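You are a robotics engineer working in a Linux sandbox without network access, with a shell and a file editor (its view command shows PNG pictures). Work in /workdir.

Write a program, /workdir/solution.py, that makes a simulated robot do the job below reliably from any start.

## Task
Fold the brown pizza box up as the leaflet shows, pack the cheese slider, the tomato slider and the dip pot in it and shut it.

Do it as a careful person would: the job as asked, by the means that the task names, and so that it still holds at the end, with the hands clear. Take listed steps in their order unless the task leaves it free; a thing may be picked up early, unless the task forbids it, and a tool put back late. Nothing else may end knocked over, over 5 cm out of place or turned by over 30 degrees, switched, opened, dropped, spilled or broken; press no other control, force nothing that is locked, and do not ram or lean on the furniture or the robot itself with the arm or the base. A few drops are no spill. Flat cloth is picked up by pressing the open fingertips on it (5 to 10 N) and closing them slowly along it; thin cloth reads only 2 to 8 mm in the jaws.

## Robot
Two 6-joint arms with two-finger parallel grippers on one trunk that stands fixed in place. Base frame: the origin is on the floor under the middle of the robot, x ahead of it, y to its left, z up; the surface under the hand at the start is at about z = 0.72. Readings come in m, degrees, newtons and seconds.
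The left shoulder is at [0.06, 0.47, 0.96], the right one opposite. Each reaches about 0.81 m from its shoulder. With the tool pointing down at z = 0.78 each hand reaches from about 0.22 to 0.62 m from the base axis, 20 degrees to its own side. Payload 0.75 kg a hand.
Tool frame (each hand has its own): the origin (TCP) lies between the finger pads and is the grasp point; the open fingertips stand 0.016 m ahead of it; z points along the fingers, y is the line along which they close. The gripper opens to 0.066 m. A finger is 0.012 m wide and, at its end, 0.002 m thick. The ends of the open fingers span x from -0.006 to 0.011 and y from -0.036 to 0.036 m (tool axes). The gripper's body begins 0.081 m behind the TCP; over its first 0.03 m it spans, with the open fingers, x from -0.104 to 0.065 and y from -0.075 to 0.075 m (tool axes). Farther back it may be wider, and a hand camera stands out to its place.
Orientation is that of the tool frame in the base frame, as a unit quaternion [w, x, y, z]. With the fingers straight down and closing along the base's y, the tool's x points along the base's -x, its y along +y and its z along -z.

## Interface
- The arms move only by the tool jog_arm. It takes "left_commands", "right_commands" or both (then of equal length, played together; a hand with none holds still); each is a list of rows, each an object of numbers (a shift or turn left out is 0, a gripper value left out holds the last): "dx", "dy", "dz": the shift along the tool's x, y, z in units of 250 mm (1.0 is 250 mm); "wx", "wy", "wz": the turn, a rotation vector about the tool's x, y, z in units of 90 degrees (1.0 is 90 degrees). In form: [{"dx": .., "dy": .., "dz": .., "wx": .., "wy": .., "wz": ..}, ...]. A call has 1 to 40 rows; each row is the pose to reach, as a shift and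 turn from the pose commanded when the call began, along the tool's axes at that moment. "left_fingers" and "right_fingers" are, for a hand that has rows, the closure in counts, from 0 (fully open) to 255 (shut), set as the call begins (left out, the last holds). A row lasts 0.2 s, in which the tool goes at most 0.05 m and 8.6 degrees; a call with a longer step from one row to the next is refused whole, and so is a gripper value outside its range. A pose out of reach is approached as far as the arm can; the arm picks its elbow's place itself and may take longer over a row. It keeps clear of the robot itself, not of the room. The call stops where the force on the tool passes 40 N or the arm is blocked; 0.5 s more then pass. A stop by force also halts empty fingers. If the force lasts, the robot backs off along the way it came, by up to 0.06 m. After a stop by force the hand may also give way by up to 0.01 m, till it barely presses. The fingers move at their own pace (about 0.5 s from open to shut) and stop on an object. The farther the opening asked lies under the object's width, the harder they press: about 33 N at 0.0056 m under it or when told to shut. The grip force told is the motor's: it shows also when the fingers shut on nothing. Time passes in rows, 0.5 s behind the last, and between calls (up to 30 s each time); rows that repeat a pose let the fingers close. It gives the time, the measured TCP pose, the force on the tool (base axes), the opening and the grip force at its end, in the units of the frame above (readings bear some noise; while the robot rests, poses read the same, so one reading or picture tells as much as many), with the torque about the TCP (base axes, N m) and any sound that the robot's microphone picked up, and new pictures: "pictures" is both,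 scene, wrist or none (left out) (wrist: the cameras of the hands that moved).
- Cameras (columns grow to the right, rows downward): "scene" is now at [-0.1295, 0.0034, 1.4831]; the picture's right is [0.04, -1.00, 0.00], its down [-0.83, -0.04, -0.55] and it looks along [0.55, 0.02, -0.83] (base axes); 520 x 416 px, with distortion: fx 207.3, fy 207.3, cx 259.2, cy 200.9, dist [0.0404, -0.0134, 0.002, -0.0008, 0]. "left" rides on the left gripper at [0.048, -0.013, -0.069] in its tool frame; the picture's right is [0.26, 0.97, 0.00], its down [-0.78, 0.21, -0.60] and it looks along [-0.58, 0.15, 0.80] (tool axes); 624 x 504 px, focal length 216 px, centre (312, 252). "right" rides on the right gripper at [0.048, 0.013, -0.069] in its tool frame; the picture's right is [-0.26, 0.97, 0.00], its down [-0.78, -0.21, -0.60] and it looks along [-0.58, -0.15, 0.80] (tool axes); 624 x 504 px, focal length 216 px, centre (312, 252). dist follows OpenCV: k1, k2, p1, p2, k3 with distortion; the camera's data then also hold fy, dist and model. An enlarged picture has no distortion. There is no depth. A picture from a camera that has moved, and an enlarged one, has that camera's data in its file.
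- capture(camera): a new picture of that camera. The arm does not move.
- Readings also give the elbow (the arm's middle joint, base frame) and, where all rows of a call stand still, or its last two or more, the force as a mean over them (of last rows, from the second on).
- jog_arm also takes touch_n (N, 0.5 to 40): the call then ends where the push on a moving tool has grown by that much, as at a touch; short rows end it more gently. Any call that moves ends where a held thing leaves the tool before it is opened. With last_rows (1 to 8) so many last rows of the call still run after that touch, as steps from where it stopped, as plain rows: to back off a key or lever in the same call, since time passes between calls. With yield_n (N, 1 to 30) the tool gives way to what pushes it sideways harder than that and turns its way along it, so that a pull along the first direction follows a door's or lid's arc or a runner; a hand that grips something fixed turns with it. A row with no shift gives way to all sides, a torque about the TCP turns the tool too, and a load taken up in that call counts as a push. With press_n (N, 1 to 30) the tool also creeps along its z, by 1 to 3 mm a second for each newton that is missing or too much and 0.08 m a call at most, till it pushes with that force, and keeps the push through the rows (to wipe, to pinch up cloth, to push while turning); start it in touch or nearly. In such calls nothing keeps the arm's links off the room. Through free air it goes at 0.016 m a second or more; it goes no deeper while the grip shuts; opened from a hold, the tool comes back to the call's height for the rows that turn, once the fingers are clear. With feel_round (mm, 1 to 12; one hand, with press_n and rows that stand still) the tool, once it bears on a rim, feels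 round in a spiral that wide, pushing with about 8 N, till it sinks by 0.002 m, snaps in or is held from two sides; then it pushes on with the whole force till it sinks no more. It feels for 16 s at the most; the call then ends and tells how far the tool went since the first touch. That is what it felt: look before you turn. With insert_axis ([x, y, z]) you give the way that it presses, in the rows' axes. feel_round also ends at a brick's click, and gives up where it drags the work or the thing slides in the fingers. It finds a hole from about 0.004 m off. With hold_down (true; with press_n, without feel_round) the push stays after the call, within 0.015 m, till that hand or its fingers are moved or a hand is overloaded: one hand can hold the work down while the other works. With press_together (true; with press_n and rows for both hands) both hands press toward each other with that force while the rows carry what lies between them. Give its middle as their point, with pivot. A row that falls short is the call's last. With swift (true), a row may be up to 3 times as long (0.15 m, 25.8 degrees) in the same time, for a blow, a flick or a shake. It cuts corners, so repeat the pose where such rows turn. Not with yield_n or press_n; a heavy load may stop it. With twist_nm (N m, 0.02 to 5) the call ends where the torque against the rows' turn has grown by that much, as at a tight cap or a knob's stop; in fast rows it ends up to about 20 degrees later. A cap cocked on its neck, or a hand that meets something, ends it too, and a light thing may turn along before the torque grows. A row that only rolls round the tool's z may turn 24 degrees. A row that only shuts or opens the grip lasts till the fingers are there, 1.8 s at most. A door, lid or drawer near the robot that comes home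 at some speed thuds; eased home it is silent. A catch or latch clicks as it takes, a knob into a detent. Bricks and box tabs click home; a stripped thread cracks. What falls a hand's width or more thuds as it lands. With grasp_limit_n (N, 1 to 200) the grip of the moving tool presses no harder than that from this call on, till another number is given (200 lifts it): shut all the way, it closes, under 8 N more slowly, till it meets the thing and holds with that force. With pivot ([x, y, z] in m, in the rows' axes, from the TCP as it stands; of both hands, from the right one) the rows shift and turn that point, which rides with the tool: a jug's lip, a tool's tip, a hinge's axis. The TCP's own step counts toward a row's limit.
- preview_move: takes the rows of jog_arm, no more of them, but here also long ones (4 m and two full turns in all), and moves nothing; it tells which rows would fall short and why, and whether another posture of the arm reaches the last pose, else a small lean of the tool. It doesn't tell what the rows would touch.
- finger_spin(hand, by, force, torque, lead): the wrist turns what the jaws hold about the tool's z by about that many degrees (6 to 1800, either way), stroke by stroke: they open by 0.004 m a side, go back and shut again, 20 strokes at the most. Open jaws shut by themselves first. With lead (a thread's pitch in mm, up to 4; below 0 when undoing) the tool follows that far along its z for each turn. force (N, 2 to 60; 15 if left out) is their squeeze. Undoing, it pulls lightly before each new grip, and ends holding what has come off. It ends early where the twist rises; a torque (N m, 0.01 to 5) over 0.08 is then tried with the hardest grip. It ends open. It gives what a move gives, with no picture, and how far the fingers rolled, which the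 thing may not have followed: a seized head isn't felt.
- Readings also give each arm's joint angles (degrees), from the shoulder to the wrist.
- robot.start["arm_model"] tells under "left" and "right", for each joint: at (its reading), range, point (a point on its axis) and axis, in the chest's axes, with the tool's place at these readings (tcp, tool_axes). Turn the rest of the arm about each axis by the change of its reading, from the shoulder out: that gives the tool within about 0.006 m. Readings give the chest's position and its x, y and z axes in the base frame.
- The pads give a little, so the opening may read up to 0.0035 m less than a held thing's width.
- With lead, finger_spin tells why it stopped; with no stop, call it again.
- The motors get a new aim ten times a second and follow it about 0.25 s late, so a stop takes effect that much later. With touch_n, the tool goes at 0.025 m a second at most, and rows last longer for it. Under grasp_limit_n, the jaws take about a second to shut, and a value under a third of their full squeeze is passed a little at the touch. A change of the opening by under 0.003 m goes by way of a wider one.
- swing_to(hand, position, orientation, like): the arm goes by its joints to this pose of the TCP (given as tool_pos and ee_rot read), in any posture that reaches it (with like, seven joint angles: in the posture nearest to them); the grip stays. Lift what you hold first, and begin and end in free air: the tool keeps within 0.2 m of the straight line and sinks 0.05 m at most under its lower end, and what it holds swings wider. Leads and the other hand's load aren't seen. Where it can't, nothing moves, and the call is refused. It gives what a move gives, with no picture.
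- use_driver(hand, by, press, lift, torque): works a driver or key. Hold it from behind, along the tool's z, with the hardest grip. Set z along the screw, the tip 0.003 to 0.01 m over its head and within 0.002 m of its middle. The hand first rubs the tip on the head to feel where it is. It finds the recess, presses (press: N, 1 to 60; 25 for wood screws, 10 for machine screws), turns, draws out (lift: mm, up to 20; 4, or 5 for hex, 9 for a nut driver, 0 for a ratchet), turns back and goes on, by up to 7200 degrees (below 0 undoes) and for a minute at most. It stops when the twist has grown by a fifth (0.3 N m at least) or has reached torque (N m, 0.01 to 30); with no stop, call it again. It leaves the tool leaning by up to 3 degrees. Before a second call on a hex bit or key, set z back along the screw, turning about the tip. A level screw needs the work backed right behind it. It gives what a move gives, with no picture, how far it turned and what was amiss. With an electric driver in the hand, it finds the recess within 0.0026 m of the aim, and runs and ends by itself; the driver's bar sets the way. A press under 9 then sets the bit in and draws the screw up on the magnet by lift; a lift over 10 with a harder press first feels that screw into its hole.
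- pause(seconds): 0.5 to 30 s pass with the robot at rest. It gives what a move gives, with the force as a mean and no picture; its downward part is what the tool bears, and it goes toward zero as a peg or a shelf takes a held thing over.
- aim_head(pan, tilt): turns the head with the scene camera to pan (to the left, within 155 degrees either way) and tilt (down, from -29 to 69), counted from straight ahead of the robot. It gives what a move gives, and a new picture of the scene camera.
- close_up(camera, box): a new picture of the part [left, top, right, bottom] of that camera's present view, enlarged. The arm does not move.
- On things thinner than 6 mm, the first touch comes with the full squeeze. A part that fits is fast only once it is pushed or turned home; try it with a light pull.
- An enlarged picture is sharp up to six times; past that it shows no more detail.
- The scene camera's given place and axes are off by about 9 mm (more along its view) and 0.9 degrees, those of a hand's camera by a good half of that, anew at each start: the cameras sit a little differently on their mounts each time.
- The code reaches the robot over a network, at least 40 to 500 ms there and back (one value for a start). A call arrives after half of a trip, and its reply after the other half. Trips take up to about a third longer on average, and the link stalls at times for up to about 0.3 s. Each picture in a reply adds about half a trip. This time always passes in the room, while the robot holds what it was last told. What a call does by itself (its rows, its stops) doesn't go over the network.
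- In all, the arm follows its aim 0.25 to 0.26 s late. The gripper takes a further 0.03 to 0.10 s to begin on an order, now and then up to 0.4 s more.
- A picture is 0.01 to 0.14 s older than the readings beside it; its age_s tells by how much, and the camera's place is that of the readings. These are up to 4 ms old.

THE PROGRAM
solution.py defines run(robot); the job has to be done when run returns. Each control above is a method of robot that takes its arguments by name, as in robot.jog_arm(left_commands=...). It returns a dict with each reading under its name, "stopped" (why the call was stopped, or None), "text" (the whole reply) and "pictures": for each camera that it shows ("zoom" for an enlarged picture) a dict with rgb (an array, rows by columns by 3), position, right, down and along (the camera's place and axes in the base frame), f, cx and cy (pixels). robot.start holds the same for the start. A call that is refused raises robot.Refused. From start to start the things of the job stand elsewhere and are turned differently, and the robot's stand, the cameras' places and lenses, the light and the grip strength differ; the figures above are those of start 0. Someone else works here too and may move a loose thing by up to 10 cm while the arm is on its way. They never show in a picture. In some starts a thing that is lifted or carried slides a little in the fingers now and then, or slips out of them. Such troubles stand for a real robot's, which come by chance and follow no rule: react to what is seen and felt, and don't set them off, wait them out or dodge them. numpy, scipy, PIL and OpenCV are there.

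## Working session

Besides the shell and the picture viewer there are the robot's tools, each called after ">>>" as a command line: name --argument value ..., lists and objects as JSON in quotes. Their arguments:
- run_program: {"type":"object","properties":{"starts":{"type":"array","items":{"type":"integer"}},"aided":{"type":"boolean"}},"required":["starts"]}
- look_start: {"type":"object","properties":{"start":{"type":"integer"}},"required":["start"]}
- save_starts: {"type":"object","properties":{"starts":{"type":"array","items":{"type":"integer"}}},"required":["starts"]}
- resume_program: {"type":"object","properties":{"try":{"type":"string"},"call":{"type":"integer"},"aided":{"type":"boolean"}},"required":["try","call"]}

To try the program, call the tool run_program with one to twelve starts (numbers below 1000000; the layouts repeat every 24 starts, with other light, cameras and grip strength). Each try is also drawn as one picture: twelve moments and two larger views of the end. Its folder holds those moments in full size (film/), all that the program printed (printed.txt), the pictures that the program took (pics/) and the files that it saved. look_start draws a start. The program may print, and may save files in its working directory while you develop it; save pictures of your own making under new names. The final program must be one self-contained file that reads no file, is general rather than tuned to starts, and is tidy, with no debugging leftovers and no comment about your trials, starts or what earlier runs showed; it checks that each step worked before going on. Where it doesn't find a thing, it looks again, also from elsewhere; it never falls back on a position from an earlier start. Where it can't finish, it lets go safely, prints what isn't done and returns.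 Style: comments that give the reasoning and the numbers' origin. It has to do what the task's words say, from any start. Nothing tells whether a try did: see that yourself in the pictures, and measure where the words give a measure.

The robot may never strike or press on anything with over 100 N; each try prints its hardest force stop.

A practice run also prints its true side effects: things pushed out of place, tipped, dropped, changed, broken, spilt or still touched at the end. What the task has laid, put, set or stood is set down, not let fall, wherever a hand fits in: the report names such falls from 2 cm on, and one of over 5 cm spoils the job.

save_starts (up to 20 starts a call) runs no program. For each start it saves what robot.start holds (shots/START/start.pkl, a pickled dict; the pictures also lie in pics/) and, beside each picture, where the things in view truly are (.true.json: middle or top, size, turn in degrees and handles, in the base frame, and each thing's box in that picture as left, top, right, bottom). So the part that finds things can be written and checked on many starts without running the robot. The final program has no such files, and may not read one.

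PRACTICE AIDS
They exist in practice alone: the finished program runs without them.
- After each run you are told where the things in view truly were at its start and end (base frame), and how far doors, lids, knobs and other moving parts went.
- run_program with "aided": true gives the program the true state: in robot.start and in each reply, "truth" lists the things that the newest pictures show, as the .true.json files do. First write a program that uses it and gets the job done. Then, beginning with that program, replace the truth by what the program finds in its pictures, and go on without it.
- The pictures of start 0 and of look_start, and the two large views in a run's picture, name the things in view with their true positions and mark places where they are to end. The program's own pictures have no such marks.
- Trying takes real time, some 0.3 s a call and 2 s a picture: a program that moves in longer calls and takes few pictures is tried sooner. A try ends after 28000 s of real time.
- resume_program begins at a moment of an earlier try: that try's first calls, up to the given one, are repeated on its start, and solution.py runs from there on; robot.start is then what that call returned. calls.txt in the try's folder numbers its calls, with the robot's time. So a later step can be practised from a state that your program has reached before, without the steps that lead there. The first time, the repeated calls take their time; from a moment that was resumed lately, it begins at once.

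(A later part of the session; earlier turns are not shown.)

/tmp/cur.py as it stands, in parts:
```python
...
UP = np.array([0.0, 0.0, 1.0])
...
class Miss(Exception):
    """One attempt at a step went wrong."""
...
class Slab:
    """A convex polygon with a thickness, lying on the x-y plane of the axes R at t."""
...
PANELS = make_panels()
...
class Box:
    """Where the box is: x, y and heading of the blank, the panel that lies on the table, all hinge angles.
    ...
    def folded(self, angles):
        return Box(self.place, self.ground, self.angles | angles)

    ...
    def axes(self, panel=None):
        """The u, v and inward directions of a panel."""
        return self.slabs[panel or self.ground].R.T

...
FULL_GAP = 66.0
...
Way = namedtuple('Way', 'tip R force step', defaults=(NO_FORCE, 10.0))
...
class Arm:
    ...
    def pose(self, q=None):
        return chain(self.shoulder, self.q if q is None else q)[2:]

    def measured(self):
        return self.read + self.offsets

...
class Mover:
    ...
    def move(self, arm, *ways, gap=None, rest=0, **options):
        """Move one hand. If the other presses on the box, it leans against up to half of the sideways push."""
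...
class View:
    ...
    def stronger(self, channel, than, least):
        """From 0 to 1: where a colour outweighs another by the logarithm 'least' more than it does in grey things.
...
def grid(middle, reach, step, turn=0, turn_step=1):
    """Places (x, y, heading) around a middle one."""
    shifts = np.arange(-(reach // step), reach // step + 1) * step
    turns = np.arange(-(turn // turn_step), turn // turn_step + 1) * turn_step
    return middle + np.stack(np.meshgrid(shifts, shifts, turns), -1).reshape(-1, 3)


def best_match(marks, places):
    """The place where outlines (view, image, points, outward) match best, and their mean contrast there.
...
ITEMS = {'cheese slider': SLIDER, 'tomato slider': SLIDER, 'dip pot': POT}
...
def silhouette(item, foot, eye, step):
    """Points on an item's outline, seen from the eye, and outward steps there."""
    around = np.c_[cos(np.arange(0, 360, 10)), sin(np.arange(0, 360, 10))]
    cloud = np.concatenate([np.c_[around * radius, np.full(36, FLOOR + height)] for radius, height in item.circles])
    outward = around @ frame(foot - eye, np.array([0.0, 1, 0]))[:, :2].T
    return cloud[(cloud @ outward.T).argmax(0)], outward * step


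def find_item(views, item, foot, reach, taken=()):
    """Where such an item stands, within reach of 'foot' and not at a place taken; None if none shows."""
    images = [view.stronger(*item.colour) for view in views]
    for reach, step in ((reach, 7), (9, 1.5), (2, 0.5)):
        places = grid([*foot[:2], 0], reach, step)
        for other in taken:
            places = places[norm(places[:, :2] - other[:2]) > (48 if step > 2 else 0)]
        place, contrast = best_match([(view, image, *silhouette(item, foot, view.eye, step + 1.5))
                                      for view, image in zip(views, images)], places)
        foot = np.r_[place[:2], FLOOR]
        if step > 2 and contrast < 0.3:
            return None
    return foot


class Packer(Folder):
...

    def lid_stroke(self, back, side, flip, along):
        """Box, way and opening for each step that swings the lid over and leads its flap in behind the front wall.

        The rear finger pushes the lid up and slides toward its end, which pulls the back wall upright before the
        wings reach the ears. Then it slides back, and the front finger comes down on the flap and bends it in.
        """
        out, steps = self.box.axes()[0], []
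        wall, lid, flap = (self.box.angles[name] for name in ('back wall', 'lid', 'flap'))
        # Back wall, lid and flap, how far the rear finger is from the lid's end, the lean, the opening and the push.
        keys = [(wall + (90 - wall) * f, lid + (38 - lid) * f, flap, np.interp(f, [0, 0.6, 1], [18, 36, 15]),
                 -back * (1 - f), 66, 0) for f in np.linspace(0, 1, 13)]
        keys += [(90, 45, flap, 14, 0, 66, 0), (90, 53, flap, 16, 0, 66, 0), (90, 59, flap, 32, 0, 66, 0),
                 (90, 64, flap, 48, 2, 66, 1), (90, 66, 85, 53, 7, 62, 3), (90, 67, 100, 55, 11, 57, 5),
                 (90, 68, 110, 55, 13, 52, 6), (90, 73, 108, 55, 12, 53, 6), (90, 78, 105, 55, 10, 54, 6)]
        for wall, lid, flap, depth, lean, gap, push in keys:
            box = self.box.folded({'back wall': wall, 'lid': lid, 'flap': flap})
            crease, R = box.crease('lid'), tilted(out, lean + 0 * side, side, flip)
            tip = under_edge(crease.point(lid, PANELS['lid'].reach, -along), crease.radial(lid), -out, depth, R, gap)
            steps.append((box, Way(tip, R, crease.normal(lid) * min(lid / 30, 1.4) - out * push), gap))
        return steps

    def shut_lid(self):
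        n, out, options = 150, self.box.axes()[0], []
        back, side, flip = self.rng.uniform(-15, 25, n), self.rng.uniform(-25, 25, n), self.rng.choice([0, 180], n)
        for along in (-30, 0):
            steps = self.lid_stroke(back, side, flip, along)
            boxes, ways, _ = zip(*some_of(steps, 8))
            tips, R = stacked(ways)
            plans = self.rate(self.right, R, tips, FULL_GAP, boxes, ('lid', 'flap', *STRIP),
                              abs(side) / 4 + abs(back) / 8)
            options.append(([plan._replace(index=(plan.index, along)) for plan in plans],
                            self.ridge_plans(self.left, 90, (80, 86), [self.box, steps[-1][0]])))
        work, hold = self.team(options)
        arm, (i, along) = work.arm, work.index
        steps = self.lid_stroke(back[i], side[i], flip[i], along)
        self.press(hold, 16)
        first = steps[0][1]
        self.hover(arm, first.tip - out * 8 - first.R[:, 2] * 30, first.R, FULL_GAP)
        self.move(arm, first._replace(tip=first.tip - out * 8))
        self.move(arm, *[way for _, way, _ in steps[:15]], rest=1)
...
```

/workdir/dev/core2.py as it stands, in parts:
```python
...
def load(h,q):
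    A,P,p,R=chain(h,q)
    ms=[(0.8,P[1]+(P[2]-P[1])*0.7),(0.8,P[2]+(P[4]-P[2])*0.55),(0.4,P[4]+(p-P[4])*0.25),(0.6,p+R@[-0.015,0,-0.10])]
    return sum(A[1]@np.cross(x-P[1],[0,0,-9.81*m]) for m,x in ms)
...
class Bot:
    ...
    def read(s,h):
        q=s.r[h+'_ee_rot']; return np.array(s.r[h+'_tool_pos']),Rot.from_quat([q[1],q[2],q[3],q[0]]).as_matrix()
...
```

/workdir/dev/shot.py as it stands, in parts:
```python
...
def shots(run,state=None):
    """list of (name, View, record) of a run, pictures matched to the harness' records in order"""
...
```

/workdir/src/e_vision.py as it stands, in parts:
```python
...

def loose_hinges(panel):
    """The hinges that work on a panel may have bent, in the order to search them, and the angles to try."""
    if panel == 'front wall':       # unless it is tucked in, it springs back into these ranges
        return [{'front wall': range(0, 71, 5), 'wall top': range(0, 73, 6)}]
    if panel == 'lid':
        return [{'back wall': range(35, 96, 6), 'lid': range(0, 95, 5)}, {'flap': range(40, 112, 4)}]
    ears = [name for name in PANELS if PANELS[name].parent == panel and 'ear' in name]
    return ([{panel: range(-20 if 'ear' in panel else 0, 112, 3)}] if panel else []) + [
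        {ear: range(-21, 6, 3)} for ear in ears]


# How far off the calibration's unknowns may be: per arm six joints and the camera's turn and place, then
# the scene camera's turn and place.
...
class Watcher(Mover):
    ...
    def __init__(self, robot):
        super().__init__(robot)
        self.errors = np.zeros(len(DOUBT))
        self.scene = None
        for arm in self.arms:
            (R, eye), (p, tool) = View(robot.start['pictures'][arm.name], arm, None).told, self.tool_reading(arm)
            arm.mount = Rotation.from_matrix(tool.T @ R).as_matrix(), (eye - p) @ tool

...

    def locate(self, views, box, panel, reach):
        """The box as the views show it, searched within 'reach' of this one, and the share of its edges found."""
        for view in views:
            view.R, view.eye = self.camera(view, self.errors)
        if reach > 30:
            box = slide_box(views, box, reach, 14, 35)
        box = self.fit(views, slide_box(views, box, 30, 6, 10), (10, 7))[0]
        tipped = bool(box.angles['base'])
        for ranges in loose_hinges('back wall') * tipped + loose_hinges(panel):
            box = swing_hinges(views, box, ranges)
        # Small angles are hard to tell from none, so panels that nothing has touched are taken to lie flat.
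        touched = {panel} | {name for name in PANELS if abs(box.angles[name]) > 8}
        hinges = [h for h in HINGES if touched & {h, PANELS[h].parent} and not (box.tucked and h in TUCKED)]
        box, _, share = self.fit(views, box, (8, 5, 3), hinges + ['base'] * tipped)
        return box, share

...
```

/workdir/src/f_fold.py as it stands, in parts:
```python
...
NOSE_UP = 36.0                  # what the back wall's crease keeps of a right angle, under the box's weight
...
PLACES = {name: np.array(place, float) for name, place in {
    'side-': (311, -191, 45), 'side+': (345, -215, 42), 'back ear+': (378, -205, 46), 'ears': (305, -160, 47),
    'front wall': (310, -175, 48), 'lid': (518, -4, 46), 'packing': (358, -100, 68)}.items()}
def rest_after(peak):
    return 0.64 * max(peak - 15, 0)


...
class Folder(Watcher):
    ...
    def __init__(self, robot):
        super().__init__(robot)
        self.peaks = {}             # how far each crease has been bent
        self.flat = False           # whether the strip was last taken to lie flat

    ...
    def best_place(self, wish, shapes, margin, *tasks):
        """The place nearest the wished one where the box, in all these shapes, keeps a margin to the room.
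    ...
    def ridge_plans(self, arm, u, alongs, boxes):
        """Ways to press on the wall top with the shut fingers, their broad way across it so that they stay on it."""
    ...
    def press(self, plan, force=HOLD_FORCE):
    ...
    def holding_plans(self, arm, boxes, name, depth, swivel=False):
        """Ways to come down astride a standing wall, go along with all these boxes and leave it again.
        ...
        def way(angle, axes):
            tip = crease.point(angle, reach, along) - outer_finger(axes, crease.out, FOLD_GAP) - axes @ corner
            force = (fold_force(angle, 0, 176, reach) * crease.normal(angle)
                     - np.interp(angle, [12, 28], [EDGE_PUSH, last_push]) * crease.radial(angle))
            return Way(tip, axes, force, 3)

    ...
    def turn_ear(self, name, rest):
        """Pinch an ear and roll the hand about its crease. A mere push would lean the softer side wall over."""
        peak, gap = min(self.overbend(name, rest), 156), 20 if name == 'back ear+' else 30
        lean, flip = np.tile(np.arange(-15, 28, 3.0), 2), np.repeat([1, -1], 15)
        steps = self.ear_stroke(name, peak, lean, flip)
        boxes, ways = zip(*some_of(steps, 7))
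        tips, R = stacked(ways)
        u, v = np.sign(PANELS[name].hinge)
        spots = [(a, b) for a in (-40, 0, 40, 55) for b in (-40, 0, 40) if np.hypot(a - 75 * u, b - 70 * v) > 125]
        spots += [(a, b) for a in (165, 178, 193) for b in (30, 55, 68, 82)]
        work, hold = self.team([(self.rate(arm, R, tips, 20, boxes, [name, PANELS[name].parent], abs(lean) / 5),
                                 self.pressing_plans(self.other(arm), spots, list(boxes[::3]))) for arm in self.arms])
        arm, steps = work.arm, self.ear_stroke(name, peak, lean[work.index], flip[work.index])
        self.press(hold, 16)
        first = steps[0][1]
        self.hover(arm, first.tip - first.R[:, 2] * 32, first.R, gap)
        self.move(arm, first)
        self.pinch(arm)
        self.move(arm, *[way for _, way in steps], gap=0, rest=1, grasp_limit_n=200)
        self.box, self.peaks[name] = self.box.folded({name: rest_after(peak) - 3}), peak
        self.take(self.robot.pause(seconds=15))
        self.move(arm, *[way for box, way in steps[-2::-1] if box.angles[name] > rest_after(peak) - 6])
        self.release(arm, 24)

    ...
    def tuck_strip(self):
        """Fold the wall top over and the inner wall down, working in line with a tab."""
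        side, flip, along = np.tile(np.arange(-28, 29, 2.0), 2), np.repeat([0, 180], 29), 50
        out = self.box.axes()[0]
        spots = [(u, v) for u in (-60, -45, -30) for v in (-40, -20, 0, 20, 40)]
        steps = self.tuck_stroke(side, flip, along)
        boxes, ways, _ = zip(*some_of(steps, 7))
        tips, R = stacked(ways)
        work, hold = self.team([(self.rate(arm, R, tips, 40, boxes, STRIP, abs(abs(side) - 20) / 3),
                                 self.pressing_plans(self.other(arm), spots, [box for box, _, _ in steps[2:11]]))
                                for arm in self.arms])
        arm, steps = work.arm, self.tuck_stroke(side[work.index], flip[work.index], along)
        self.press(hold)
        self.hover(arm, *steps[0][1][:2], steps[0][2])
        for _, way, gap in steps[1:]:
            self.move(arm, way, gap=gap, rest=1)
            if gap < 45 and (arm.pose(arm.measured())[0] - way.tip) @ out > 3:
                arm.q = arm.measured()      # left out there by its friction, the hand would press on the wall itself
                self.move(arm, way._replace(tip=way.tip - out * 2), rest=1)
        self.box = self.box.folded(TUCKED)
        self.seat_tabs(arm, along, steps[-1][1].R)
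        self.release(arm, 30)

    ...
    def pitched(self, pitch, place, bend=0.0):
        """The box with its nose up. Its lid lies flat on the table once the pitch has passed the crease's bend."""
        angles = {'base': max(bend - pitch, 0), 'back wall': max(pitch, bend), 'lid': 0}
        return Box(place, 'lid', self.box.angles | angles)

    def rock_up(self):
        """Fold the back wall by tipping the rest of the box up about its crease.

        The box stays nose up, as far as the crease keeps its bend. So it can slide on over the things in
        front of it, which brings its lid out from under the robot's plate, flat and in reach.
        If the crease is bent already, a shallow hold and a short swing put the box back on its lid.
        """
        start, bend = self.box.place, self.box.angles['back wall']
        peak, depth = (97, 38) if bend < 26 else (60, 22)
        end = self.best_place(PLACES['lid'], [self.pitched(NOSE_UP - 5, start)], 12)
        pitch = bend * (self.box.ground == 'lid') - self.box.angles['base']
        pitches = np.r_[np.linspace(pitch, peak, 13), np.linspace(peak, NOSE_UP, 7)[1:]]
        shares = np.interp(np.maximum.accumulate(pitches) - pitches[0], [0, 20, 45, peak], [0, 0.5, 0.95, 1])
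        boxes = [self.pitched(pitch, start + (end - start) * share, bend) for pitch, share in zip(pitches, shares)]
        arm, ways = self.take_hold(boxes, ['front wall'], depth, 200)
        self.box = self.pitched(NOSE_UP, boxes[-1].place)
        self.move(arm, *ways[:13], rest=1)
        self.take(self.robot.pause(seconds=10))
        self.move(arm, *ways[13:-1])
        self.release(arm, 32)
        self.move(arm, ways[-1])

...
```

View /tmp/m.png

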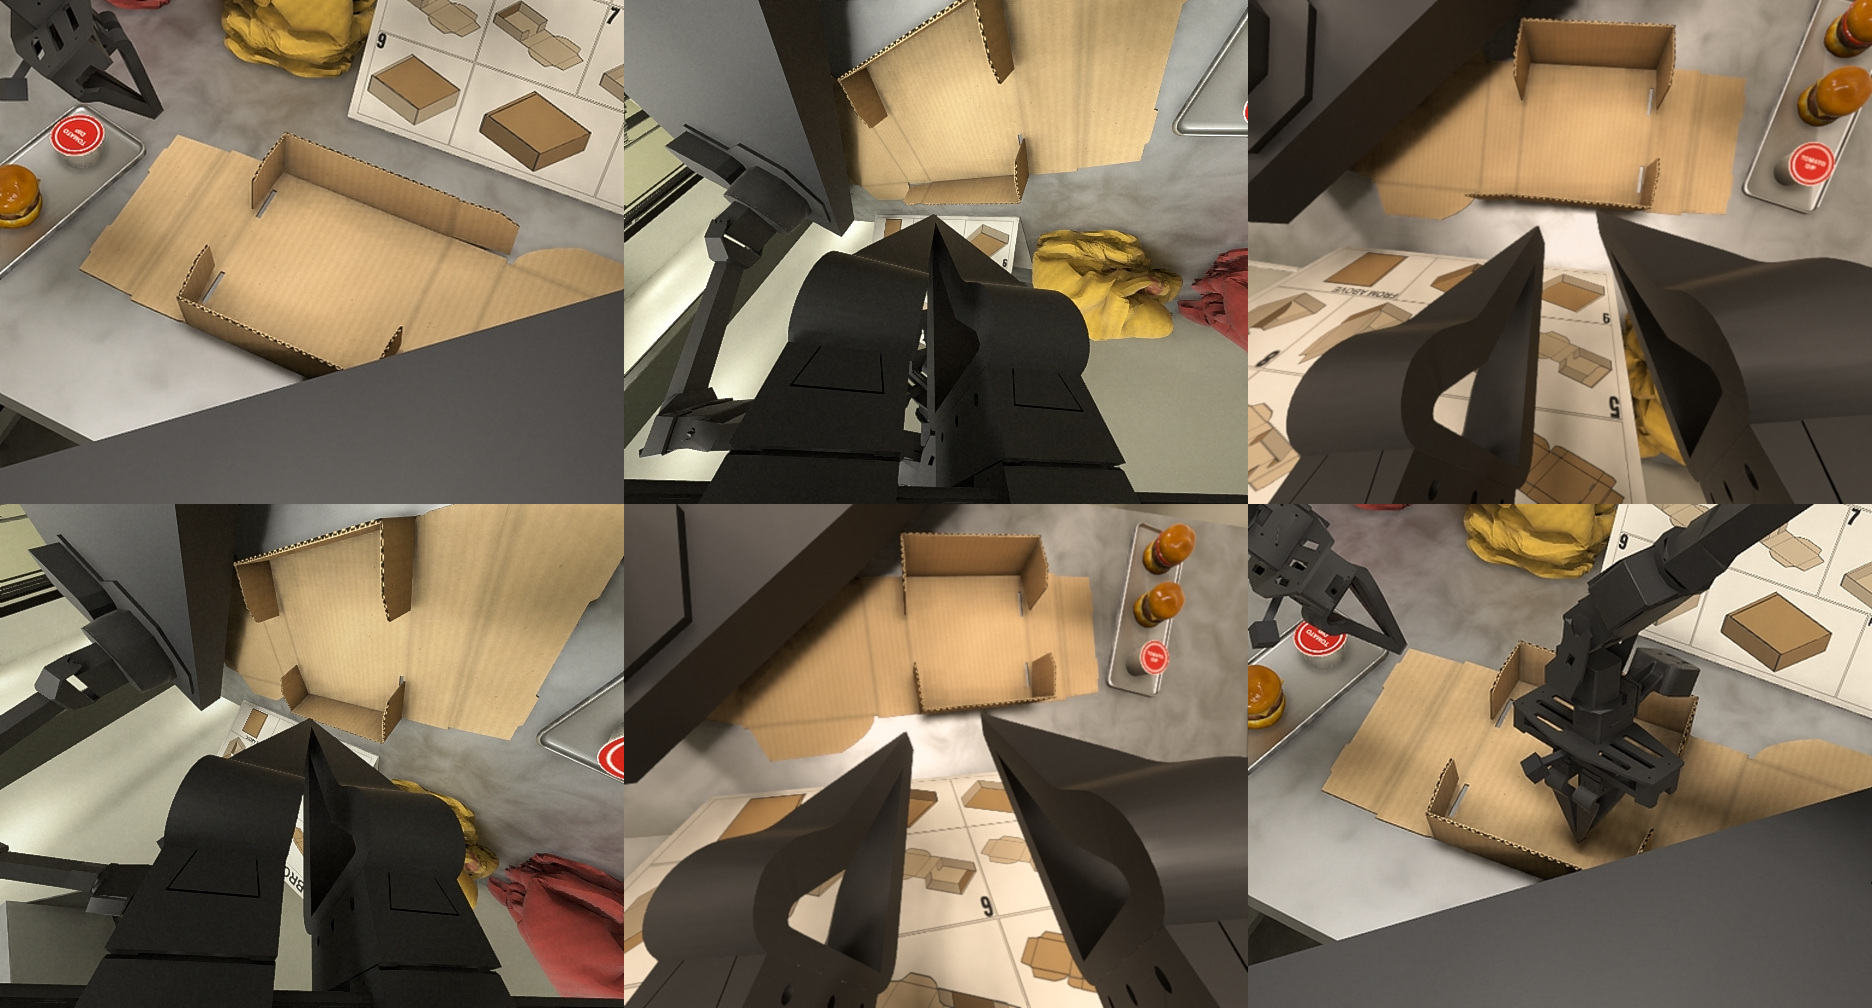

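```bash
cd /workdir; cp -r src /tmp/src_backup_1435; python3 - <<'E'
def sub(f,a,b):
    s=open(f).read(); assert s.count(a)==1,(f,a,s.count(a)); open(f,'w').write(s.replace(a,b))
V='src/e_vision.py'; F='src/f_fold.py'; G='src/g_pack.py'
s=open(V).read()
i=s.index('def loose_hinges(panel):'); j=s.index("# How far off the calibration's unknowns")
open(V,'w').write(s[:i]+s[j:])
sub(V,'''        self.scene = None
        for arm''','''        self.scene = None
        self.peaks = {}         # how far each crease has been bent
        for arm''')
sub(F,'''        self.peaks = {}             # how far each crease has been bent
''','')
sub(V,'''    def locate(self, views, box, panel, reach):''','''    def loose_hinges(self, views, panel):
        """The hinges that work on a panel may have bent, in the order to search them, and the angles to try."""
        if panel is None:
            return []
        if panel == 'front wall':       # unless it is tucked in, it springs back into these ranges
            return [{'front wall': range(0, 71, 5), 'wall top': range(0, 73, 6)}]
        if 'ear' in panel:              # it cannot have gone far in before a hand has turned it
            return [{panel: range(-44, 112 if panel in self.peaks else 60, 3)}]
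        return [{panel: range(0, 112, 3)}] + [
            {ear: range(-42, 6, 3)} for ear in PANELS if PANELS[ear].parent == panel and 'ear' in ear]

    def locate(self, views, box, panel, reach):''')
sub(V,"for ranges in loose_hinges('back wall') * tipped + loose_hinges(panel):","for ranges in self.loose_hinges(views, 'back wall') * tipped + self.loose_hinges(views, panel):")
sub(F,'''        self.move(arm, *[way for _, way in steps], gap=0, rest=1, grasp_limit_n=200)
        self.box, self.peaks[name] = self.box.folded({name: rest_after(peak) - 3}), peak
''','''        self.box, self.peaks[name] = self.box.folded({name: rest_after(peak) - 3}), peak
        self.move(arm, *[way for _, way in steps], gap=0, rest=1, grasp_limit_n=200)
''')
sub(F,'''            if gap < 45 and (arm.pose(arm.measured())[0] - way.tip) @ out > 3:
''','''            trail = (arm.pose(arm.measured())[0] - way.tip) @ out
            if trail > 20:      # a wall top that bends holds the hand back by 16 mm at most
                raise Miss('the wall top does not give')
            if gap < 45 and trail > 3:
''')
sub(F,'''        peak, depth = (97, 38) if bend < 26 else (60, 22)
        end = self.best_place(PLACES['lid'], [self.pitched(NOSE_UP - 5, start)], 12)
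        pitch = bend * (self.box.ground == 'lid') - self.box.angles['base']
        pitches = np.r_[np.linspace(pitch, peak, 13), np.linspace(peak, NOSE_UP, 7)[1:]]
        shares = np.interp(np.maximum.accumulate(pitches) - pitches[0], [0, 20, 45, peak], [0, 0.5, 0.95, 1])
        boxes = [self.pitched(pitch, start + (end - start) * share, bend) for pitch, share in zip(pitches, shares)]
''','''        end = self.best_place(PLACES['lid'], [self.pitched(NOSE_UP - 5, start)], 12)
        first = bend * (self.box.ground == 'lid') - self.box.angles['base']
        for peak, depth in [(97, 38)] * (bend < 26) + [(60, 22)]:
            pitches = np.r_[np.linspace(first, peak, 13), np.linspace(peak, NOSE_UP, 7)[1:]]
            shares = np.interp(np.maximum.accumulate(pitches) - first, [0, 20, 45, peak], [0, 0.5, 0.95, 1])
            boxes = [self.pitched(pitch, start + (end - start) * share, bend) for pitch, share in zip(pitches, shares)]
            if bend < 10 or any(self.holding_plans(arm, boxes, 'front wall', depth) for arm in self.arms):
                break
''')
sub(G,'''    def lid_stroke(self''','''    def loose_hinges(self, views, panel):
        """A shut lid has the outline of the open box, so it takes the food to tell the two apart."""
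        if panel != 'lid':
            return super().loose_hinges(views, panel)
        shown = [name for name in ITEMS if find_item(views[:1], ITEMS[name], self.things[name].t, 40) is not None]
        return [{'back wall': range(35, 96, 6), 'lid': range(0, 70 if len(shown) > 1 else 95, 5)},
                {'flap': range(12, 112, 4)}]

    def lid_stroke(self''')
sub(G,'''        self.press(hold, 16)
        first = steps[0][1]
''','''        self.press_ridge(hold)
        first, wide_open = steps[0][1], self.box.angles['lid'] < 70
''')
sub(G,'''            self.move(arm, way, gap=gap, rest=1)
        self.box = self.box.folded({'back wall': 90, 'lid': 78''','''            self.move(arm, way, gap=gap, rest=1)
        # Bent in, the flap pushes the jaws apart with 2 N or more. Else the lid would bend it back on the wall top.
        if wide_open and self.reply[arm.name + '_grip_force'] < 1:
            raise Miss('the flap has not gone in')
        self.box = self.box.folded({'back wall': 90, 'lid': 78''')
sub(G,'''    def shut_lid(self):''','''    def press_ridge(self, plan):
        """Off the middle of the narrow wall top, the fingers would slide down beside it and shove the box."""
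        arm, out = plan.arm, self.box.axes()[0]
        self.press(plan, 16)
        off = (arm.pose(arm.measured())[0] - plan.tips[0]) @ out
        if abs(off) > 3:
            tip = plan.tips[0] - out * off * 0.8
            self.move(arm, Way(plan.tips[0], plan.R), Way(tip + UP * 18, plan.R))
            self.press(plan._replace(tips=tip[None]), 16)

    def shut_lid(self):''')
sub(G,"self.ridge_plans(self.left, 90,","self.ridge_plans(self.left, 89,")
E
cat src/[a-z]_*.py > /tmp/cur.py; python3 -m py_compile /tmp/cur.py; awk 'length>120' /tmp/cur.py; cat /tmp/fall.py; sed -n 80,140p dev/harness.py; sed -n 175,268p src/d_motion.py
```

```text
import json,pickle,time
from PIL import Image
exec(open('/tmp/cur.py').read())
np.set_printoptions(precision=1,suppress=True)
class R:
    start=pickle.load(open('/workdir/shots/1/start.pkl','rb')); start['text']=''
w=Packer(R)
def view(n):
    j=json.load(open(f'/workdir/runs/060_start202/pics/{n}.json')); j['rgb']=np.array(Image.open(f'/workdir/runs/060_start202/pics/{n}.png').convert('RGB'))
    return View(j,None,np.concatenate([a.balls() for a in w.arms])+[0,0,5000])
ang={k:89. for k in PANELS if 'ear' in k or 'side' in k}|TUCKED|{'back wall':38.}
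b,s=w.locate([view('384_zoom')],Box([511,-26,38],'lid',ang),'back wall',30); print('before',b.place,b.angles['back wall'],s)
for n in('405_zoom','415_zoom'):
    v=[view(n)]
    for reach in(30,210):
        x,s=w.locate(v,b,'wing-',reach); print(n,'lid',reach,round(s,2))
    for p in(1,6,11):
        for reach in (30,100):
            t=time.time(); x,s=w.locate(v,Box(b.place,'base',b.angles|{'base':-p}),'wing-',reach)
            print(n,p,reach,round(s,2),x.place,{k:round(x.angles[k],1) for k in('base','back wall','lid','wing-')},round(time.time()-t,1))
    def attempt(s,what,*a):
        super().attempt(what,*a)
        if what[:4]=='pack': s.save('%d'%s.robot.n)
    def move(s,arm,*ways,**k):
        super().move(arm,*ways,**k)
        if s.box and k.get('rest') and (arm.force.any() or arm.holding or len(ways)>1): s.show(arm)
    def local(s,p): return s.box.axes()@(p-s.box.at(0,0,0))
    def show(s,arm,tag=''):
        p=arm.pose(arm.measured())[0]; A=s.box.axes()
        s.say(' ',tag,arm.name[0],'tip',I(s.local(p)),'err',I(A@(p-arm.pose()[0])),'ff',I(A@arm.force),'F',I(A@s.reply[arm.name+'_wrist_force']),'gap %.1f'%s.opening(arm),'grip',s.reply[arm.name+'_grip_force'])
    def tell(s,tag=''):
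        b,dz=true_box(s.robot.fresh,s.box)
        s.say('   T',tag,b.place+s.off,'' if dz is None or dz<2.5 else f'dz {dz:.0f}',' '.join(f"{SHORT(k)}={t['now']:.0f}" for k,t in sorted(s.robot.fresh.items()) if abs(t.get('now',0))>0.5))
        return b
    def peek(s,tag='',cam='scene'):
        s.robot.fresh={}; s.robot.capture(camera=cam); return s.tell(tag)
    def look_around(s,panel=None):
        s.robot.fresh={}; return super().look_around(panel)
    def look(s,panel=None,before=None):
        s.shares=[]
        try: super().look(panel,before)
        finally: s.judge(s.box,s.shares)
    def judge(s,box,shares):
        F=s.robot.fresh; s.bad=None; al=lambda b:' '.join(f"{SHORT(k)}={a:.0f}" for k,a in b.angles.items() if abs(a)>3 and k!='inner wall')
        if not F: s.say('   L',np.round(shares,2).tolist(),box.place,box.ground[0],al(box)); return
        T,dz=true_box(F,box)
        if dz and dz>8:
            T2,dz2=true_box(F,Box(box.place,'lid' if box.ground=='base' else 'base',box.angles))
            if dz2<dz: T,dz=T2,dz2
        d=box.place-T.place-s.off; top=lambda b:b.angles['wall top']+b.angles['inner wall']
        e={SHORT(k):box.angles[k]-T.angles[k] for k in PANELS if k not in('wall top','inner wall') and k in F}; e['top']=(top(box)-top(T))/2
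        if norm(d*[1,1,3])>9 or max(map(abs,e.values()))>9 or (T.ground!=box.ground and T.angles['back wall']>5): s.bad=T.moved(T.place+s.off)
        s.say('   L'+' BAD'*bool(s.bad),np.round(shares,2).tolist(),I(T.place+s.off),T.ground[0]+(f' dz {dz:.0f}' if dz and dz>3 else ''),' '.join(f"{SHORT(k)}={t['now']:.0f}" for k,t in sorted(F.items()) if abs(t.get('now',0))>2 and abs(t['now']-s.told.get(k,0))>2),'| err',d,' '.join(f'{k}{v:+.0f}' for k,v in e.items() if abs(v)>2.5))
        s.told.update({k:t['now'] for k,t in F.items() if 'now' in t and abs(t['now']-s.told.get(k,0))>2})
    def item_error(s,name,foot):
        t=s.robot.known.get(name); return I(foot[:2]-np.array(t['centre'][:2])*1000-s.off[:2]) if t and foot is not None else foot
    def survey(s):
        super().survey(); t=s.robot.known.get('order tray'); r=s.things['tray']
        s.say('   survey',[s.item_error(k,s.things[k].t) for k in ITEMS],[I(s.local(s.things[k].t)[:2]) for k in ITEMS if s.packed(k)],'tray',t and (I(r.t[:2]-np.array(t['centre'][:2])*1000-s.off[:2]),round((np.degrees(np.arctan2(r.R[1,0],r.R[0,0]))-t['yaw']+90)%180-90)))
    def begin(s):
        s.find_bearings(); b,_=true_box(s.robot.known,s.box); s.off=(s.box.place-b.place)*bool(s.robot.known)
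        L=s.things['leaflet']; t=s.robot.known.get('pizza box leaflet')
        s.say('cal',I(s.box.place),'off truth',s.off,'leaflet',t and I(L.world([0,0,60])-np.array(t['centre'])*1000),'offsets',I(np.degrees(s.left.offsets)),I(np.degrees(s.right.offsets)))
        s.survey(); s.save('cal')
_init=View.__init__
def _vi(s,p,arm,balls): _init(s,p if p['rgb'] is not None else dict(p,rgb=np.zeros((416,520,3),np.uint8)),arm,balls)
View.__init__=_vi
def AB(a,b,h=45): return np.array([(a+b)/2**.5,(a-b)/2**.5,h])
def run(robot):
    global STATE
    if not robot.start.get('t'): STATE=None
    if STATE:
        q=np.radians([np.delete(robot.start[n+'_joint angles'],2)*Arm(n).signs for n in('left','right')])
        STATE=min(STATE,key=lambda st:abs(np.array([a['read'] for a in st['arms']])-q).sum())
    d=Dev(robot,STATE); globals()['print']=lambda *a:d.say('miss',*a)
    try: test(d)
    except Exception as e:
        import traceback; d.say(traceback.format_exc()[-900:])
    d.say('END t=%.0f cpu %.0f'%(d.reply.get('t',0),time.process_time()))
                 - cost - 1.5 * abs(q[:, 0] - arm.q).max(1))
        return [Plan(score[i], arm, R[index[i]], index[i], tips[index[i]], q[i], balls[i])
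                for i in np.argsort(-score)[:keep] if clear[i] > 3]

    @staticmethod
    def pair(first, second):
        """The best two plans, one of each list, that also keep the arms apart: score and both plans."""
        best = -np.inf, None, None
        scores, balls = np.array([b.score for b in second]), np.array([b.balls for b in second], np.float32)
        for a in first if second else ():
            hopeful = np.flatnonzero(a.score + scores + 30 > best[0])
            if len(hopeful):
                apart = arm_to_arm(a.balls.astype(np.float32), balls[hopeful, :, None]).min((1, 2))
                total = a.score + scores[hopeful] + np.minimum(apart, 30) + 3 * np.minimum(apart - 15, 0)
                total[apart < 6] = -np.inf
                if total.max() > best[0]:
                    best = total.max(), a, second[hopeful[total.argmax()]]
        return best

    def free_space(self, arm, q, gap):
        balls = arm.balls(q, gap)
        solids = self.room() + [TABLE_TOP] + (self.box.solids() if self.box else [])
        return np.minimum(clearance(balls, solids), arm_to_arm(balls, self.other(arm).balls()) - 5)

    def route(self, arm, goal, gap):
        """Postures from here to the goal with straight, free joint moves between them; None if none is found."""
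        nodes = [arm.q, goal]
        for q in (arm.q, goal):
            tip, R = arm.pose(q)
            home = unit((arm.shoulder - tip) * [1, 1, 0])
            nodes += [arm.solve(tip + shift, R) for d in (25, 60, 130)
                      for shift in (UP * d, -R[:, 2] * d, (UP + home) * d)]
            spread = tip + UP * 130 + home * 60 + self.rng.normal(0, 70, (25, 3))
            nodes += list(arm.solve(spread, Rotation.from_rotvec(self.rng.normal(0, 0.3, (25, 3))).as_matrix() @ R))
        nodes = np.array(nodes[:2] + [q for q in nodes[2:] if joint_room(q) > 0])
        tips, space = arm.pose(nodes)[0], self.free_space(arm, nodes, gap)

        def length(i, j):
            return max(norm(tips[i] - tips[j]) / 45, np.degrees(abs(nodes[i] - nodes[j]).max()) / 8)

        def free(i, j):
            f = np.linspace(0, 1, int(3 * length(i, j)) + 3)
            wanted = np.minimum(20, np.minimum(space[i] + 12 * f * length(i, j) / 4,
                                               space[j] + 12 * (1 - f) * length(i, j) / 4) - 2)
            return (self.free_space(arm, nodes[i] + f[:, None] * (nodes[j] - nodes[i]), gap) > wanted).all()

        queue, done = [(0.0, 0.0, [0])], set()
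        while queue:
            _, so_far, path = heapq.heappop(queue)
            if path[-1] in done or (len(path) > 1 and not free(*path[-2:])):
                continue
            if path[-1] == 1:
                return nodes[path]
            done.add(path[-1])
            for j in range(len(nodes)):
                if j not in done and (j == 1 or space[j] > 15):
                    total = so_far + length(path[-1], j) + 1
                    heapq.heappush(queue, (total + length(j, 1), total, path + [j]))
        return None

    def fly(self, arm, tip, R, gap=None, **options):
        """Take a free hand to a pose, sending the other one out of the way if it has to."""
        goal = arm.solve(tip, R)
        if joint_room(goal) < -9:
            raise Miss(f'a place is out of reach of the {arm.name} arm')
        other, widest = self.other(arm), max(arm.gap, gap or 0)
        crowded = arm_to_arm(arm.balls(goal, widest), other.balls()) < 30 and not other.force.any()
        postures = None if crowded else self.route(arm, goal, widest)
        if postures is None and not other.force.any() and norm(other.pose()[0] - self.parking(other)) > 30:
            self.park(other)
        if postures is None:
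            postures = self.route(arm, goal, widest)
        if postures is None:
            raise Miss(f'no free way for the {arm.name} arm')
        rows = []
        for a, b in zip(postures, postures[1:]):
            tips, axes = arm.pose(a + np.linspace(0, 1, 11)[:, None] * (b - a))
            turns = np.degrees(norm(turn_vector(np.swapaxes(axes[:-1], 1, 2) @ axes[1:])))
            count = int(10 * max(norm(np.diff(tips, axis=0)).max() / 40, turns.max() / 7.5)) + 1
            rows += [(a + (b - a) * f, NO_FORCE) for f in np.r_[np.arange(1, count + 1) / count, 1]]
        self.play({arm: rows}, None if gap is None else {arm: gap}, **options)
        self.settle(arm)

    @staticmethod
    def parking(arm):
        """Well above the table and off to the arm's own side."""
        return np.array([300.0, arm.shoulder[1] * 0.75, 1060.0])

    def park(self, arm):
        R = tilted(np.array([0.0, 1.0, 0.0]), np.zeros(12), np.zeros(12), np.arange(12) * 30.0)
        tips = np.broadcast_to(self.parking(arm), (12, 1, 3))
        self.fly(arm, self.parking(arm), self.rate(arm, R, tips, arm.gap, [])[0].R)
```

```bash
cd /workdir; python3 - <<'E'
def sub(f,a,b):
    s=open(f).read(); assert s.count(a)==1,(f,a,s.count(a)); open(f,'w').write(s.replace(a,b))
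G='src/g_pack.py'
sub(G,'''            raise Miss('the flap has not gone in')
''','''            ways = [Way(way.tip, way.R) for _, way, _ in steps[:8:-1]]
            self.move(arm, *ways, Way(ways[-1].tip + UP * 70, ways[-1].R), gap=FULL_GAP)
            self.box = self.box.folded({'back wall': rest_after(90), 'lid': rest_after(78)})
            raise Miss('the flap has not gone in')
''')
E
cat src/[a-z]_*.py > /tmp/cur.py
cat > /tmp/lidv.py <<'E'
import json,pickle,time,glob,sys
from PIL import Image
exec(open('/tmp/cur.py').read())
np.set_printoptions(precision=1,suppress=True)
class R:
    start=pickle.load(open('/workdir/shots/1/start.pkl','rb')); start['text']=''
for d in sys.argv[1:]:
    w=Packer(R)
    S=pickle.load(open(d+'/shots.pkl','rb'))
    pics=[f for f in sorted(glob.glob(d+'/pics/*.png'),key=lambda f:int(f.split('/')[-1].split('_')[0]))]
    log=open(d+'/log.txt').read()
    m=re.search(r'(\d+) STEP shut the lid',log)
    if not m: continue
    n0=int(m[1])
    st=max((int(x) for x in re.findall(r'STATE (\d+)',log) if int(x)<=n0))
    st=pickle.load(open(f'{d}/state_{st}.pkl','rb'))
    w.things={k:Slab(*v) for k,v in st['things'].items()}; w.errors=st['more']['errors']
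    pairs=list(zip(S[::-1],pics[::-1]))[::-1]
    pairs=[p for p in pairs if p[0]['n']>n0]
    def view(s,f):
        j=dict(s['pic'],rgb=np.array(Image.open(f).convert('RGB')))
        for a,r,g in zip(w.arms,s['read'],s['gaps']): a.read=r; a.gap=g
        return w.view(j,s['arm'] and getattr(w,s['arm']))
    for k in range(len(pairs)-2):
        if [p[0]['arm'] for p in pairs[k:k+3]]==[None,'left','right']:
            views=[view(*p) for p in pairs[k:k+3]]
            shown=[find_item(views[:1],ITEMS[n],w.things[n].t,40) is not None for n in ITEMS]
            con=[round(best_match([(views[0],views[0].stronger(*ITEMS[n].colour),*silhouette(ITEMS[n],w.things[n].t,views[0].eye,8.5))],grid([*w.things[n].t[:2],0],40,7))[1],2) for n in ITEMS]
            b,s=w.locate(views,Box(*pairs[k][0]['box']),'lid',30)
            print(d[5:],pairs[k][1].split('/')[-1],shown,con,round(s,2),b.place,[round(b.angles[h]) for h in('back wall','lid','flap')],flush=True)
E
(OMP_NUM_THREADS=1 python3 /tmp/lidv.py runs/061_start* > /tmp/a.txt 2>&1 &  OMP_NUM_THREADS=1 python3 /tmp/lidv.py runs/057_start* > /tmp/b.txt 2>&1; wait); cat /tmp/a.txt /tmp/b.txt
python3 - <<'E'
import glob,re
for f in sorted(glob.glob('runs/05[5-9]*/log.txt')+glob.glob('runs/06*/log.txt')):
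    t=open(f).read()
    i=t.find('STEP fold the front wall'); j=t.find('STEP fold the back wall')
    if i<0 or '247' in f: continue
    for part in t[i:j].split('team apart')[1:]:
        r=[re.search(r'tip (\[.*?\]) err \[(\S+) (\S+) (\S+)\] ff (\[.*?\]).*gap ([\d.]+) grip ([\d.]+)',l) for l in part.split('\n') if ' tip ' in l][1:]
        if len(r)>=8: print((max(int(m[2]) for m in r),part.count('heard')),end=' ')
E
```

```text
061_start236 668_zoom.png [False, False, False] [np.float64(0.13), np.float64(0.11), np.float64(0.17)] 0.8 [ 361.9 -105.5   66.3] [85, 93, 76]
061_start238 741_zoom.png [False, False, True] [np.float64(0.22), np.float64(0.18), np.float64(0.34)] 0.92 [360.8 -98.8  66.6] [88, 91, 76]
061_start240 700_zoom.png [False, False, False] [np.float64(0.2), np.float64(0.04), np.float64(0.28)] 0.9 [362.1 -94.9  67.5] [89, 90, 72]
061_start241 724_zoom.png [False, False, True] [np.float64(0.28), np.float64(0.14), np.float64(0.36)] 0.86 [ 353.4 -105.2   65.8] [87, 93, 68]
061_start243 610_zoom.png [False, False, False] [np.float64(0.06), np.float64(0.11), np.float64(0.18)] 0.89 [358.6 -99.7  67.3] [87, 93, 96]
061_start245 762_zoom.png [False, False, False] [np.float64(0.06), np.float64(0.1), np.float64(0.28)] 0.88 [ 359.8 -112.7   68.1] [88, 92, 68]
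061_start252 635_zoom.png [True, True, True] [np.float64(0.97), np.float64(0.96), np.float64(0.52)] 0.67 [ 360.9 -123.6   67.3] [53, 64, 103]
061_start252 660_zoom.png [True, True, True] [np.float64(0.97), np.float64(0.97), np.float64(0.82)] 0.68 [ 361.7 -122.3   67.2] [71, 11, 96]
061_start253 656_zoom.png [False, False, False] [np.float64(0.23), np.float64(0.16), np.float64(0.1)] 0.88 [362.4 -98.9  68.3] [87, 92, 69]
061_start255 771_zoom.png [False, False, False] [np.float64(0.17), np.float64(0.06), np.float64(0.29)] 0.84 [ 355.6 -101.8   67.2] [87, 92, 70]
057_start107 655_zoom.png [False, False, False] [np.float64(0.03), np.float64(0.1), np.float64(0.3)] 0.84 [ 358.3 -101.9   72.1] [89, 90, 76]
057_start116 762_zoom.png [False, False, False] [np.float64(0.24), np.float64(0.19), np.float64(0.24)] 0.83 [ 358.3 -104.2   69.1] [88, 92, 100]
057_start118 676_zoom.png [False, False, False] [np.float64(0.08), np.float64(0.17), np.float64(0.27)] 0.9 [365.1 -97.1  69.7] [88, 91, 69]
057_start72 650_zoom.png [False, False, False] [np.float64(0.03), np.float64(0.19), np.float64(0.29)] 0.81 [ 363.5 -112.6   68.2] [87, 91, 76]
057_start73 581_zoom.png [False, False, False] [np.float64(0.17), np.float64(0.19), np.float64(0.07)] 0.88 [365.3 -97.9  67.6] [87, 93, 72]
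057_start75 651_zoom.png [False, False, False] [np.float64(0.03), np.float64(0.11), np.float64(0.27)] 0.87 [ 365.3 -101.7   70.1] [96, 83, 76]
057_start75 676_zoom.png [False, False, False] [np.float64(0.1), np.float64(0.16), np.float64(0.26)] 0.85 [368.  -92.3  69.6] [87, 93, 60]
057_start79 572_zoom.png [False, False, False] [np.float64(0.11), np.float64(0.23), np.float64(0.27)] 0.84 [ 345.2 -121.3   71. ] [89, 91, 72]
057_start80 609_zoom.png [False, False, False] [np.float64(0.18), np.float64(0.23), np.float64(0.2)] 0.85 [367.1 -99.7  69.6] [88, 90, 72]
057_start98 581_zoom.png [False, False, False] [np.float64(0.22), np.float64(0.21), np.float64(0.1)] 0.84 [ 357.3 -112.    68.8] [96, 84, 76]
(14, 1) (8, 0) (36, 0) (10, 1) (7, 0) (8, 1) (8, 1) (4, 1) (7, 1) (8, 1) (5, 0) (2, 0) (7, 1) (14, 0) (10, 1) (6, 0) (3, 1) (16, 0) (35, 0) (15, 0) (9, 1) (13, 0) (6, 1) (8, 1) (7, 1) (9, 1) (8, 1) (12, 1) (8, 1) (10, 1) (9, 1) (10, 1) (16, 1) (8, 0) 
```

```bash
cd /workdir; python3 - <<'E'
def sub(f,a,b):
    s=open(f).read(); assert s.count(a)==1,(f,a,s.count(a)); open(f,'w').write(s.replace(a,b))
G='src/g_pack.py'
sub(G,'def find_item(views, item, foot, reach, taken=()):','def find_item(views, item, foot, reach, taken=(), least=0.3):')
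sub(G,'if step > 2 and contrast < 0.3:','if step > 2 and contrast < least:')
sub(G,'''        """A shut lid has the outline of the open box, so it takes the food to tell the two apart."""
''','''        """A shut lid has the outline of the open box, so it takes the food to tell the two apart.

        The food shows with a contrast near 1, the lid's red print with under 0.4.
        """
''')
sub(G,'''        shown = [name for name in ITEMS if find_item(views[:1], ITEMS[name], self.things[name].t, 40) is not None]
        return [{'back wall': range(35, 96, 6), 'lid': range(0, 70 if len(shown) > 1 else 95, 5)},
                {'flap': range(12, 112, 4)}]
''','''        hidden = all(find_item(views[:1], ITEMS[name], self.things[name].t, 40, least=0.7) is None for name in ITEMS)
        return [{'back wall': range(35, 96, 6), 'lid': range(0, 95 if hidden else 70, 5)}, {'flap': range(40, 112, 4)}]
''')
E
cat src/[a-z]_*.py > /tmp/cur.py; python3 -m py_compile /tmp/cur.py; awk 'length>120' /tmp/cur.py
for s in 247 256 242; do echo == $s; grep -E "STEP|STATE|  L |miss|MODE|TIPP" runs/061_start$s/log.txt | cut -c1-170 | head -44 | tail -34; done
```

```text
== 247
130    L [0.8] [381 -250 40] b S+=73 | err [ 0.3 -0.7 -0.1] 
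145    L [0.88] [368 -234 44] b S+=71 | err [ 1.  -1.   0.1] 
163    L BAD [0.76] [369 -234 44] b BE+=-14 FE+=-14 S+=88 | err [ 0.8 -0.8  0.1] BE++12
163 STATE 163 t=379
176    L BAD [0.69] [381 -247 40] b  | err [ 0.9 -0.3  0. ] S+-3 BE++13
181    L [0.81] [381 -247 40] b  | err [ 0.6 -0.7  0. ] 
181 STEP fold the back ear+
200    L [0.85] [382 -247 41] b BE+=86 | err [ 0.4 -0.6  0.2] 
200 STATE 200 t=465
200 STEP fold the front ear+
214    L [0.8] [318 -201 45] b  | err [ 0.8  0.1 -0.1] 
233    L [0.88] [318 -200 45] b FE+=86 S+=83 | err [ 0.8 -0.2 -0. ] 
233 STATE 233 t=552
233 STEP fold the front ear-
252    L [0.85] [322 -202 46] b FE-=87 | err [0.3 0.2 0.2] 
252 STATE 252 t=608
252 STEP fold the back ear-
271    L [0.79] [322 -202 46] b BE-=88 | err [0.2 0.5 0.2] 
271 STATE 271 t=663
271 STEP fold the front wall until both tabs click
284    L [0.77] [315 -202 50] b  | err [0.5 0.6 0.1] 
301    L [0.75] [315 -202 50] b FE+=94 FE-=93 FW=52 WT=2 | err [-0.2 -0.4  0.2] FE+-5
325 miss Trouble on the way to fold the front wall until both tabs click: stopped in row 3 (left hand): the force on the tool passed its limit at 40 N (the readings are f
337    L BAD [0.54, 0.49, 0.66] [313 -206 50] b BE+=93 FW=68 S+=68 S-=67 WT=13 | err [-0.2 -1.8  0.1] S++12 FE+-4 BE+-8 S-+4
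376    L BAD [0.7] [313 -206 50] b BE+=101 S+=57 WT=15 | err [-0.7 -0.6  0.3] S++24 FE+-3 BE+-15
416    L BAD [0.71] [313 -207 50] b BE+=93 S+=69 | err [-0.3 -0.2 -0. ] S++14 BE+-8
457    L BAD [0.69] [313 -207 50] b  | err [-0.4 -0.5  0.1] S++16 BE+-8
495    L BAD [0.74] [313 -207 50] b WT=19 | err [-1.  -0.8  0.2] S++19 BE+-8
534    L BAD [0.67] [314 -206 51] b  | err [-0.7 -0.7  0. ] S++19 BE+-8
570    L BAD [0.56, 0.56, 0.57] [314 -207 51] b FE+=96 FW=73 S+=61 S-=57 WT=23 | err [-0.3 -1.5  0.2] FW-11 S++25 BE+-6 S-+5 top+10
608    L BAD [0.51, 0.51, 0.65] [314 -207 51] b  | err [-1.2 -1.5  0.3] FW-3 S++25 FE+-4 BE+-8 S-+3
634 miss Trouble on the way to fold the front wall until both tabs click: the left hand fell short
641    L BAD [0.44, 0.44, 0.61] [315 -206 51] b BE+=104 FE+=101 FE-=100 S+=49 WT=56 | err [-1.9 -1.9  0.2] S++37 FE+-9 BE+-18 FE--7 BE-+3 top+5
662 miss Trouble on the way to fold the front wall until both tabs click: stopped in row 2 (left hand): the force on the tool passed its limit at 40 N (the readings are f
== 256
131 miss Trouble on the way to fold the side+: the edge slipped off the finger
138    L [0.89] [364 -214 41] b S+=16 | err [ 1.3 -0.1  0.2] S+-4 BE++4 S-+3
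156    L BAD [0.68] [365 -215 40] b BE+=-13 FE+=-13 S+=87 | err [ 1.2 -0.2  0.2] S+-8 FE++4 BE++15 S-+3
174    L BAD [0.79] [366 -218 41] b BE+=-34 FE+=-34 S+=93 | err [1.7 0.2 0.2] S+-3 FE++36 BE++11 S-+3
174 STATE 174 t=396
188    L BAD [0.77] [383 -209 45] b S+=90 | err [1.4 0.8 0. ] FE++35
193    L BAD [0.63] [383 -209 45] b  | err [1.8 0.3 0.1] FE++35 BE++12 BE-+3
193 STEP fold the back ear+
212    L BAD [0.78] [384 -208 45] b BE+=87 S+=88 | err [0.7 0.  0.3] FE++36
212 STATE 212 t=482
212 STEP fold the front ear+
225    L BAD [0.69] [320 -159 47] b  | err [ 1.8 -1.   0.3] FE++36 S-+3
233 miss Trouble on the way to fold the front ear+: the jaws shut on nothing
241    L BAD [0.72] [320 -159 47] b  | err [ 1.6 -0.3  0.1] FE++128 S-+3
241 STATE 241 t=535
241 STEP fold the front ear-
260    L BAD [0.69] [326 -162 48] b FE-=85 | err [0.9 1.3 0.1] S++3 FE++127
260 STATE 260 t=590
260 STEP fold the back ear-
273    L BAD [0.71] [315 -158 47] b  | err [0.5 0.3 0.5] FE++127 BE-+3
292    L BAD [0.64] [316 -159 47] b BE-=86 | err [ 1.1 -0.2  0.6] FE++127 S-+3
292 STATE 292 t=663
292 STEP fold the front wall until both tabs click
305    L BAD [0.65] [311 -175 47] b  | err [1.5 0.4 0.2] FE++127
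322    L BAD [0.78] [311 -175 47] b FE-=90 FW=51 IW=10 S+=83 WT=14 | err [0.2 0.5 0.5] FE++125
358    L BAD [0.81] [310 -174 47] b FE+=-53 FW=90 IW=103 S+=80 S-=91 WT=76 | err [0.4 0.7 0.4] FE++144 BE-+3
374    L BAD [0.82] [313 -169 48] b dz 5 FE+=-43 S+=76 | err [ 1.2  0.4 -0. ] FE++134
390    L BAD [0.76] [316 -167 48] b dz 5  | err [1.4 0.2 0.3] FE++133
406    L BAD [0.88] [318 -164 48] b dz 5 FE+=-41 | err [ 1.8 -0.2  0.1] S+-3 FE++130
422    L BAD [0.84] [320 -161 48] b dz 5 IW=101 WT=78 | err [ 2.2 -0.   0.1] FE++130
438    L BAD [0.71] [322 -159 48] b dz 5  | err [0.4 1.2 0.3] FE++128
454    L BAD [0.73] [324 -155 48] b dz 5  | err [0.8 0.4 0.5] FE++128
471    L BAD [0.76] [327 -152 48] b dz 5  | err [-0.1  2.   0.1] FE++128 S--3
487    L BAD [0.8] [328 -150 48] b dz 5  | err [1.1 0.7 0.2] FE++129
== 242
123    L [0.86] [366 -214 41] b S+=2 | err [ 0.6  0.1 -0. ] S+-3
148    L [0.86] [368 -212 40] b BE+=-13 FE+=-13 S+=87 | err [ 0.6 -0.4  0.1] 
148 STATE 148 t=331
162    L [0.82] [400 -209 44] b S+=85 | err [ 0.8 -0.4  0.2] 
167    L [0.79] [400 -209 44] b  | err [ 1.1 -0.6  0.1] S+-3
167 STEP fold the back ear+
180    L [0.79] [398 -204 44] b S+=82 | err [ 0.7 -0.7  0.2] S+-3
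199    L [0.82] [400 -206 45] b BE+=85 S+=87 | err [ 0.7 -0.3 -0.1] 
199 STATE 199 t=448
199 STEP fold the front ear+
212    L [0.76] [317 -160 47] b  | err [ 1.4 -0.1  0.1] S+-3
232    L [0.81] [318 -159 47] b FE+=85 S+=83 | err [0.4 0.3 0.3] 
232 STATE 232 t=538
232 STEP fold the front ear-
251    L [0.72] [320 -161 48] b FE-=87 | err [0.9 0.8 0.5] FE-+3
251 STATE 251 t=594
251 STEP fold the back ear-
270    L [0.75] [321 -161 48] b BE-=89 | err [0.8 0.6 0.3] 
270 STATE 270 t=652
270 STEP fold the front wall until both tabs click
283    L [0.79] [316 -174 48] b  | err [0.8 0.9 0.2] 
302    L [0.76] [317 -174 48] b FE+=93 FE-=93 FW=51 IW=4 WT=8 | err [-0.7 -1.1  0. ] BE-+3
338    L [0.79] [317 -172 48] b FE+=90 FE-=90 FW=90 IW=103 S+=90 S-=90 WT=76 | err [ 1.  -0.1  0.2] S+-4 FE-+3
354    L [0.72] [318 -172 48] b IW=100 WT=80 | err [ 1.  -0.1  0.3] FE-+3
354 STATE 354 t=814
354 STEP fold the back wall
371    L [0.74, 0.11, 0.24, 0.0] [513 -4 47] l BE+=90 BW=35 | err [0.4 0.8 0. ] FE-+3
371 STATE 371 t=866
371 MODE flap
371 STEP fold the wing-
395    L [0.84] [513 -5 46] l W-=94 | err [-0.1  0.6 -0.2] FE-+3 W--4
395 STATE 395 t=929
395 STEP fold the wing+
420    L [0.84] [516 -5 45] l W+=84 | err [ 0.9  0.2 -0.2] FE-+3 W--3
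```

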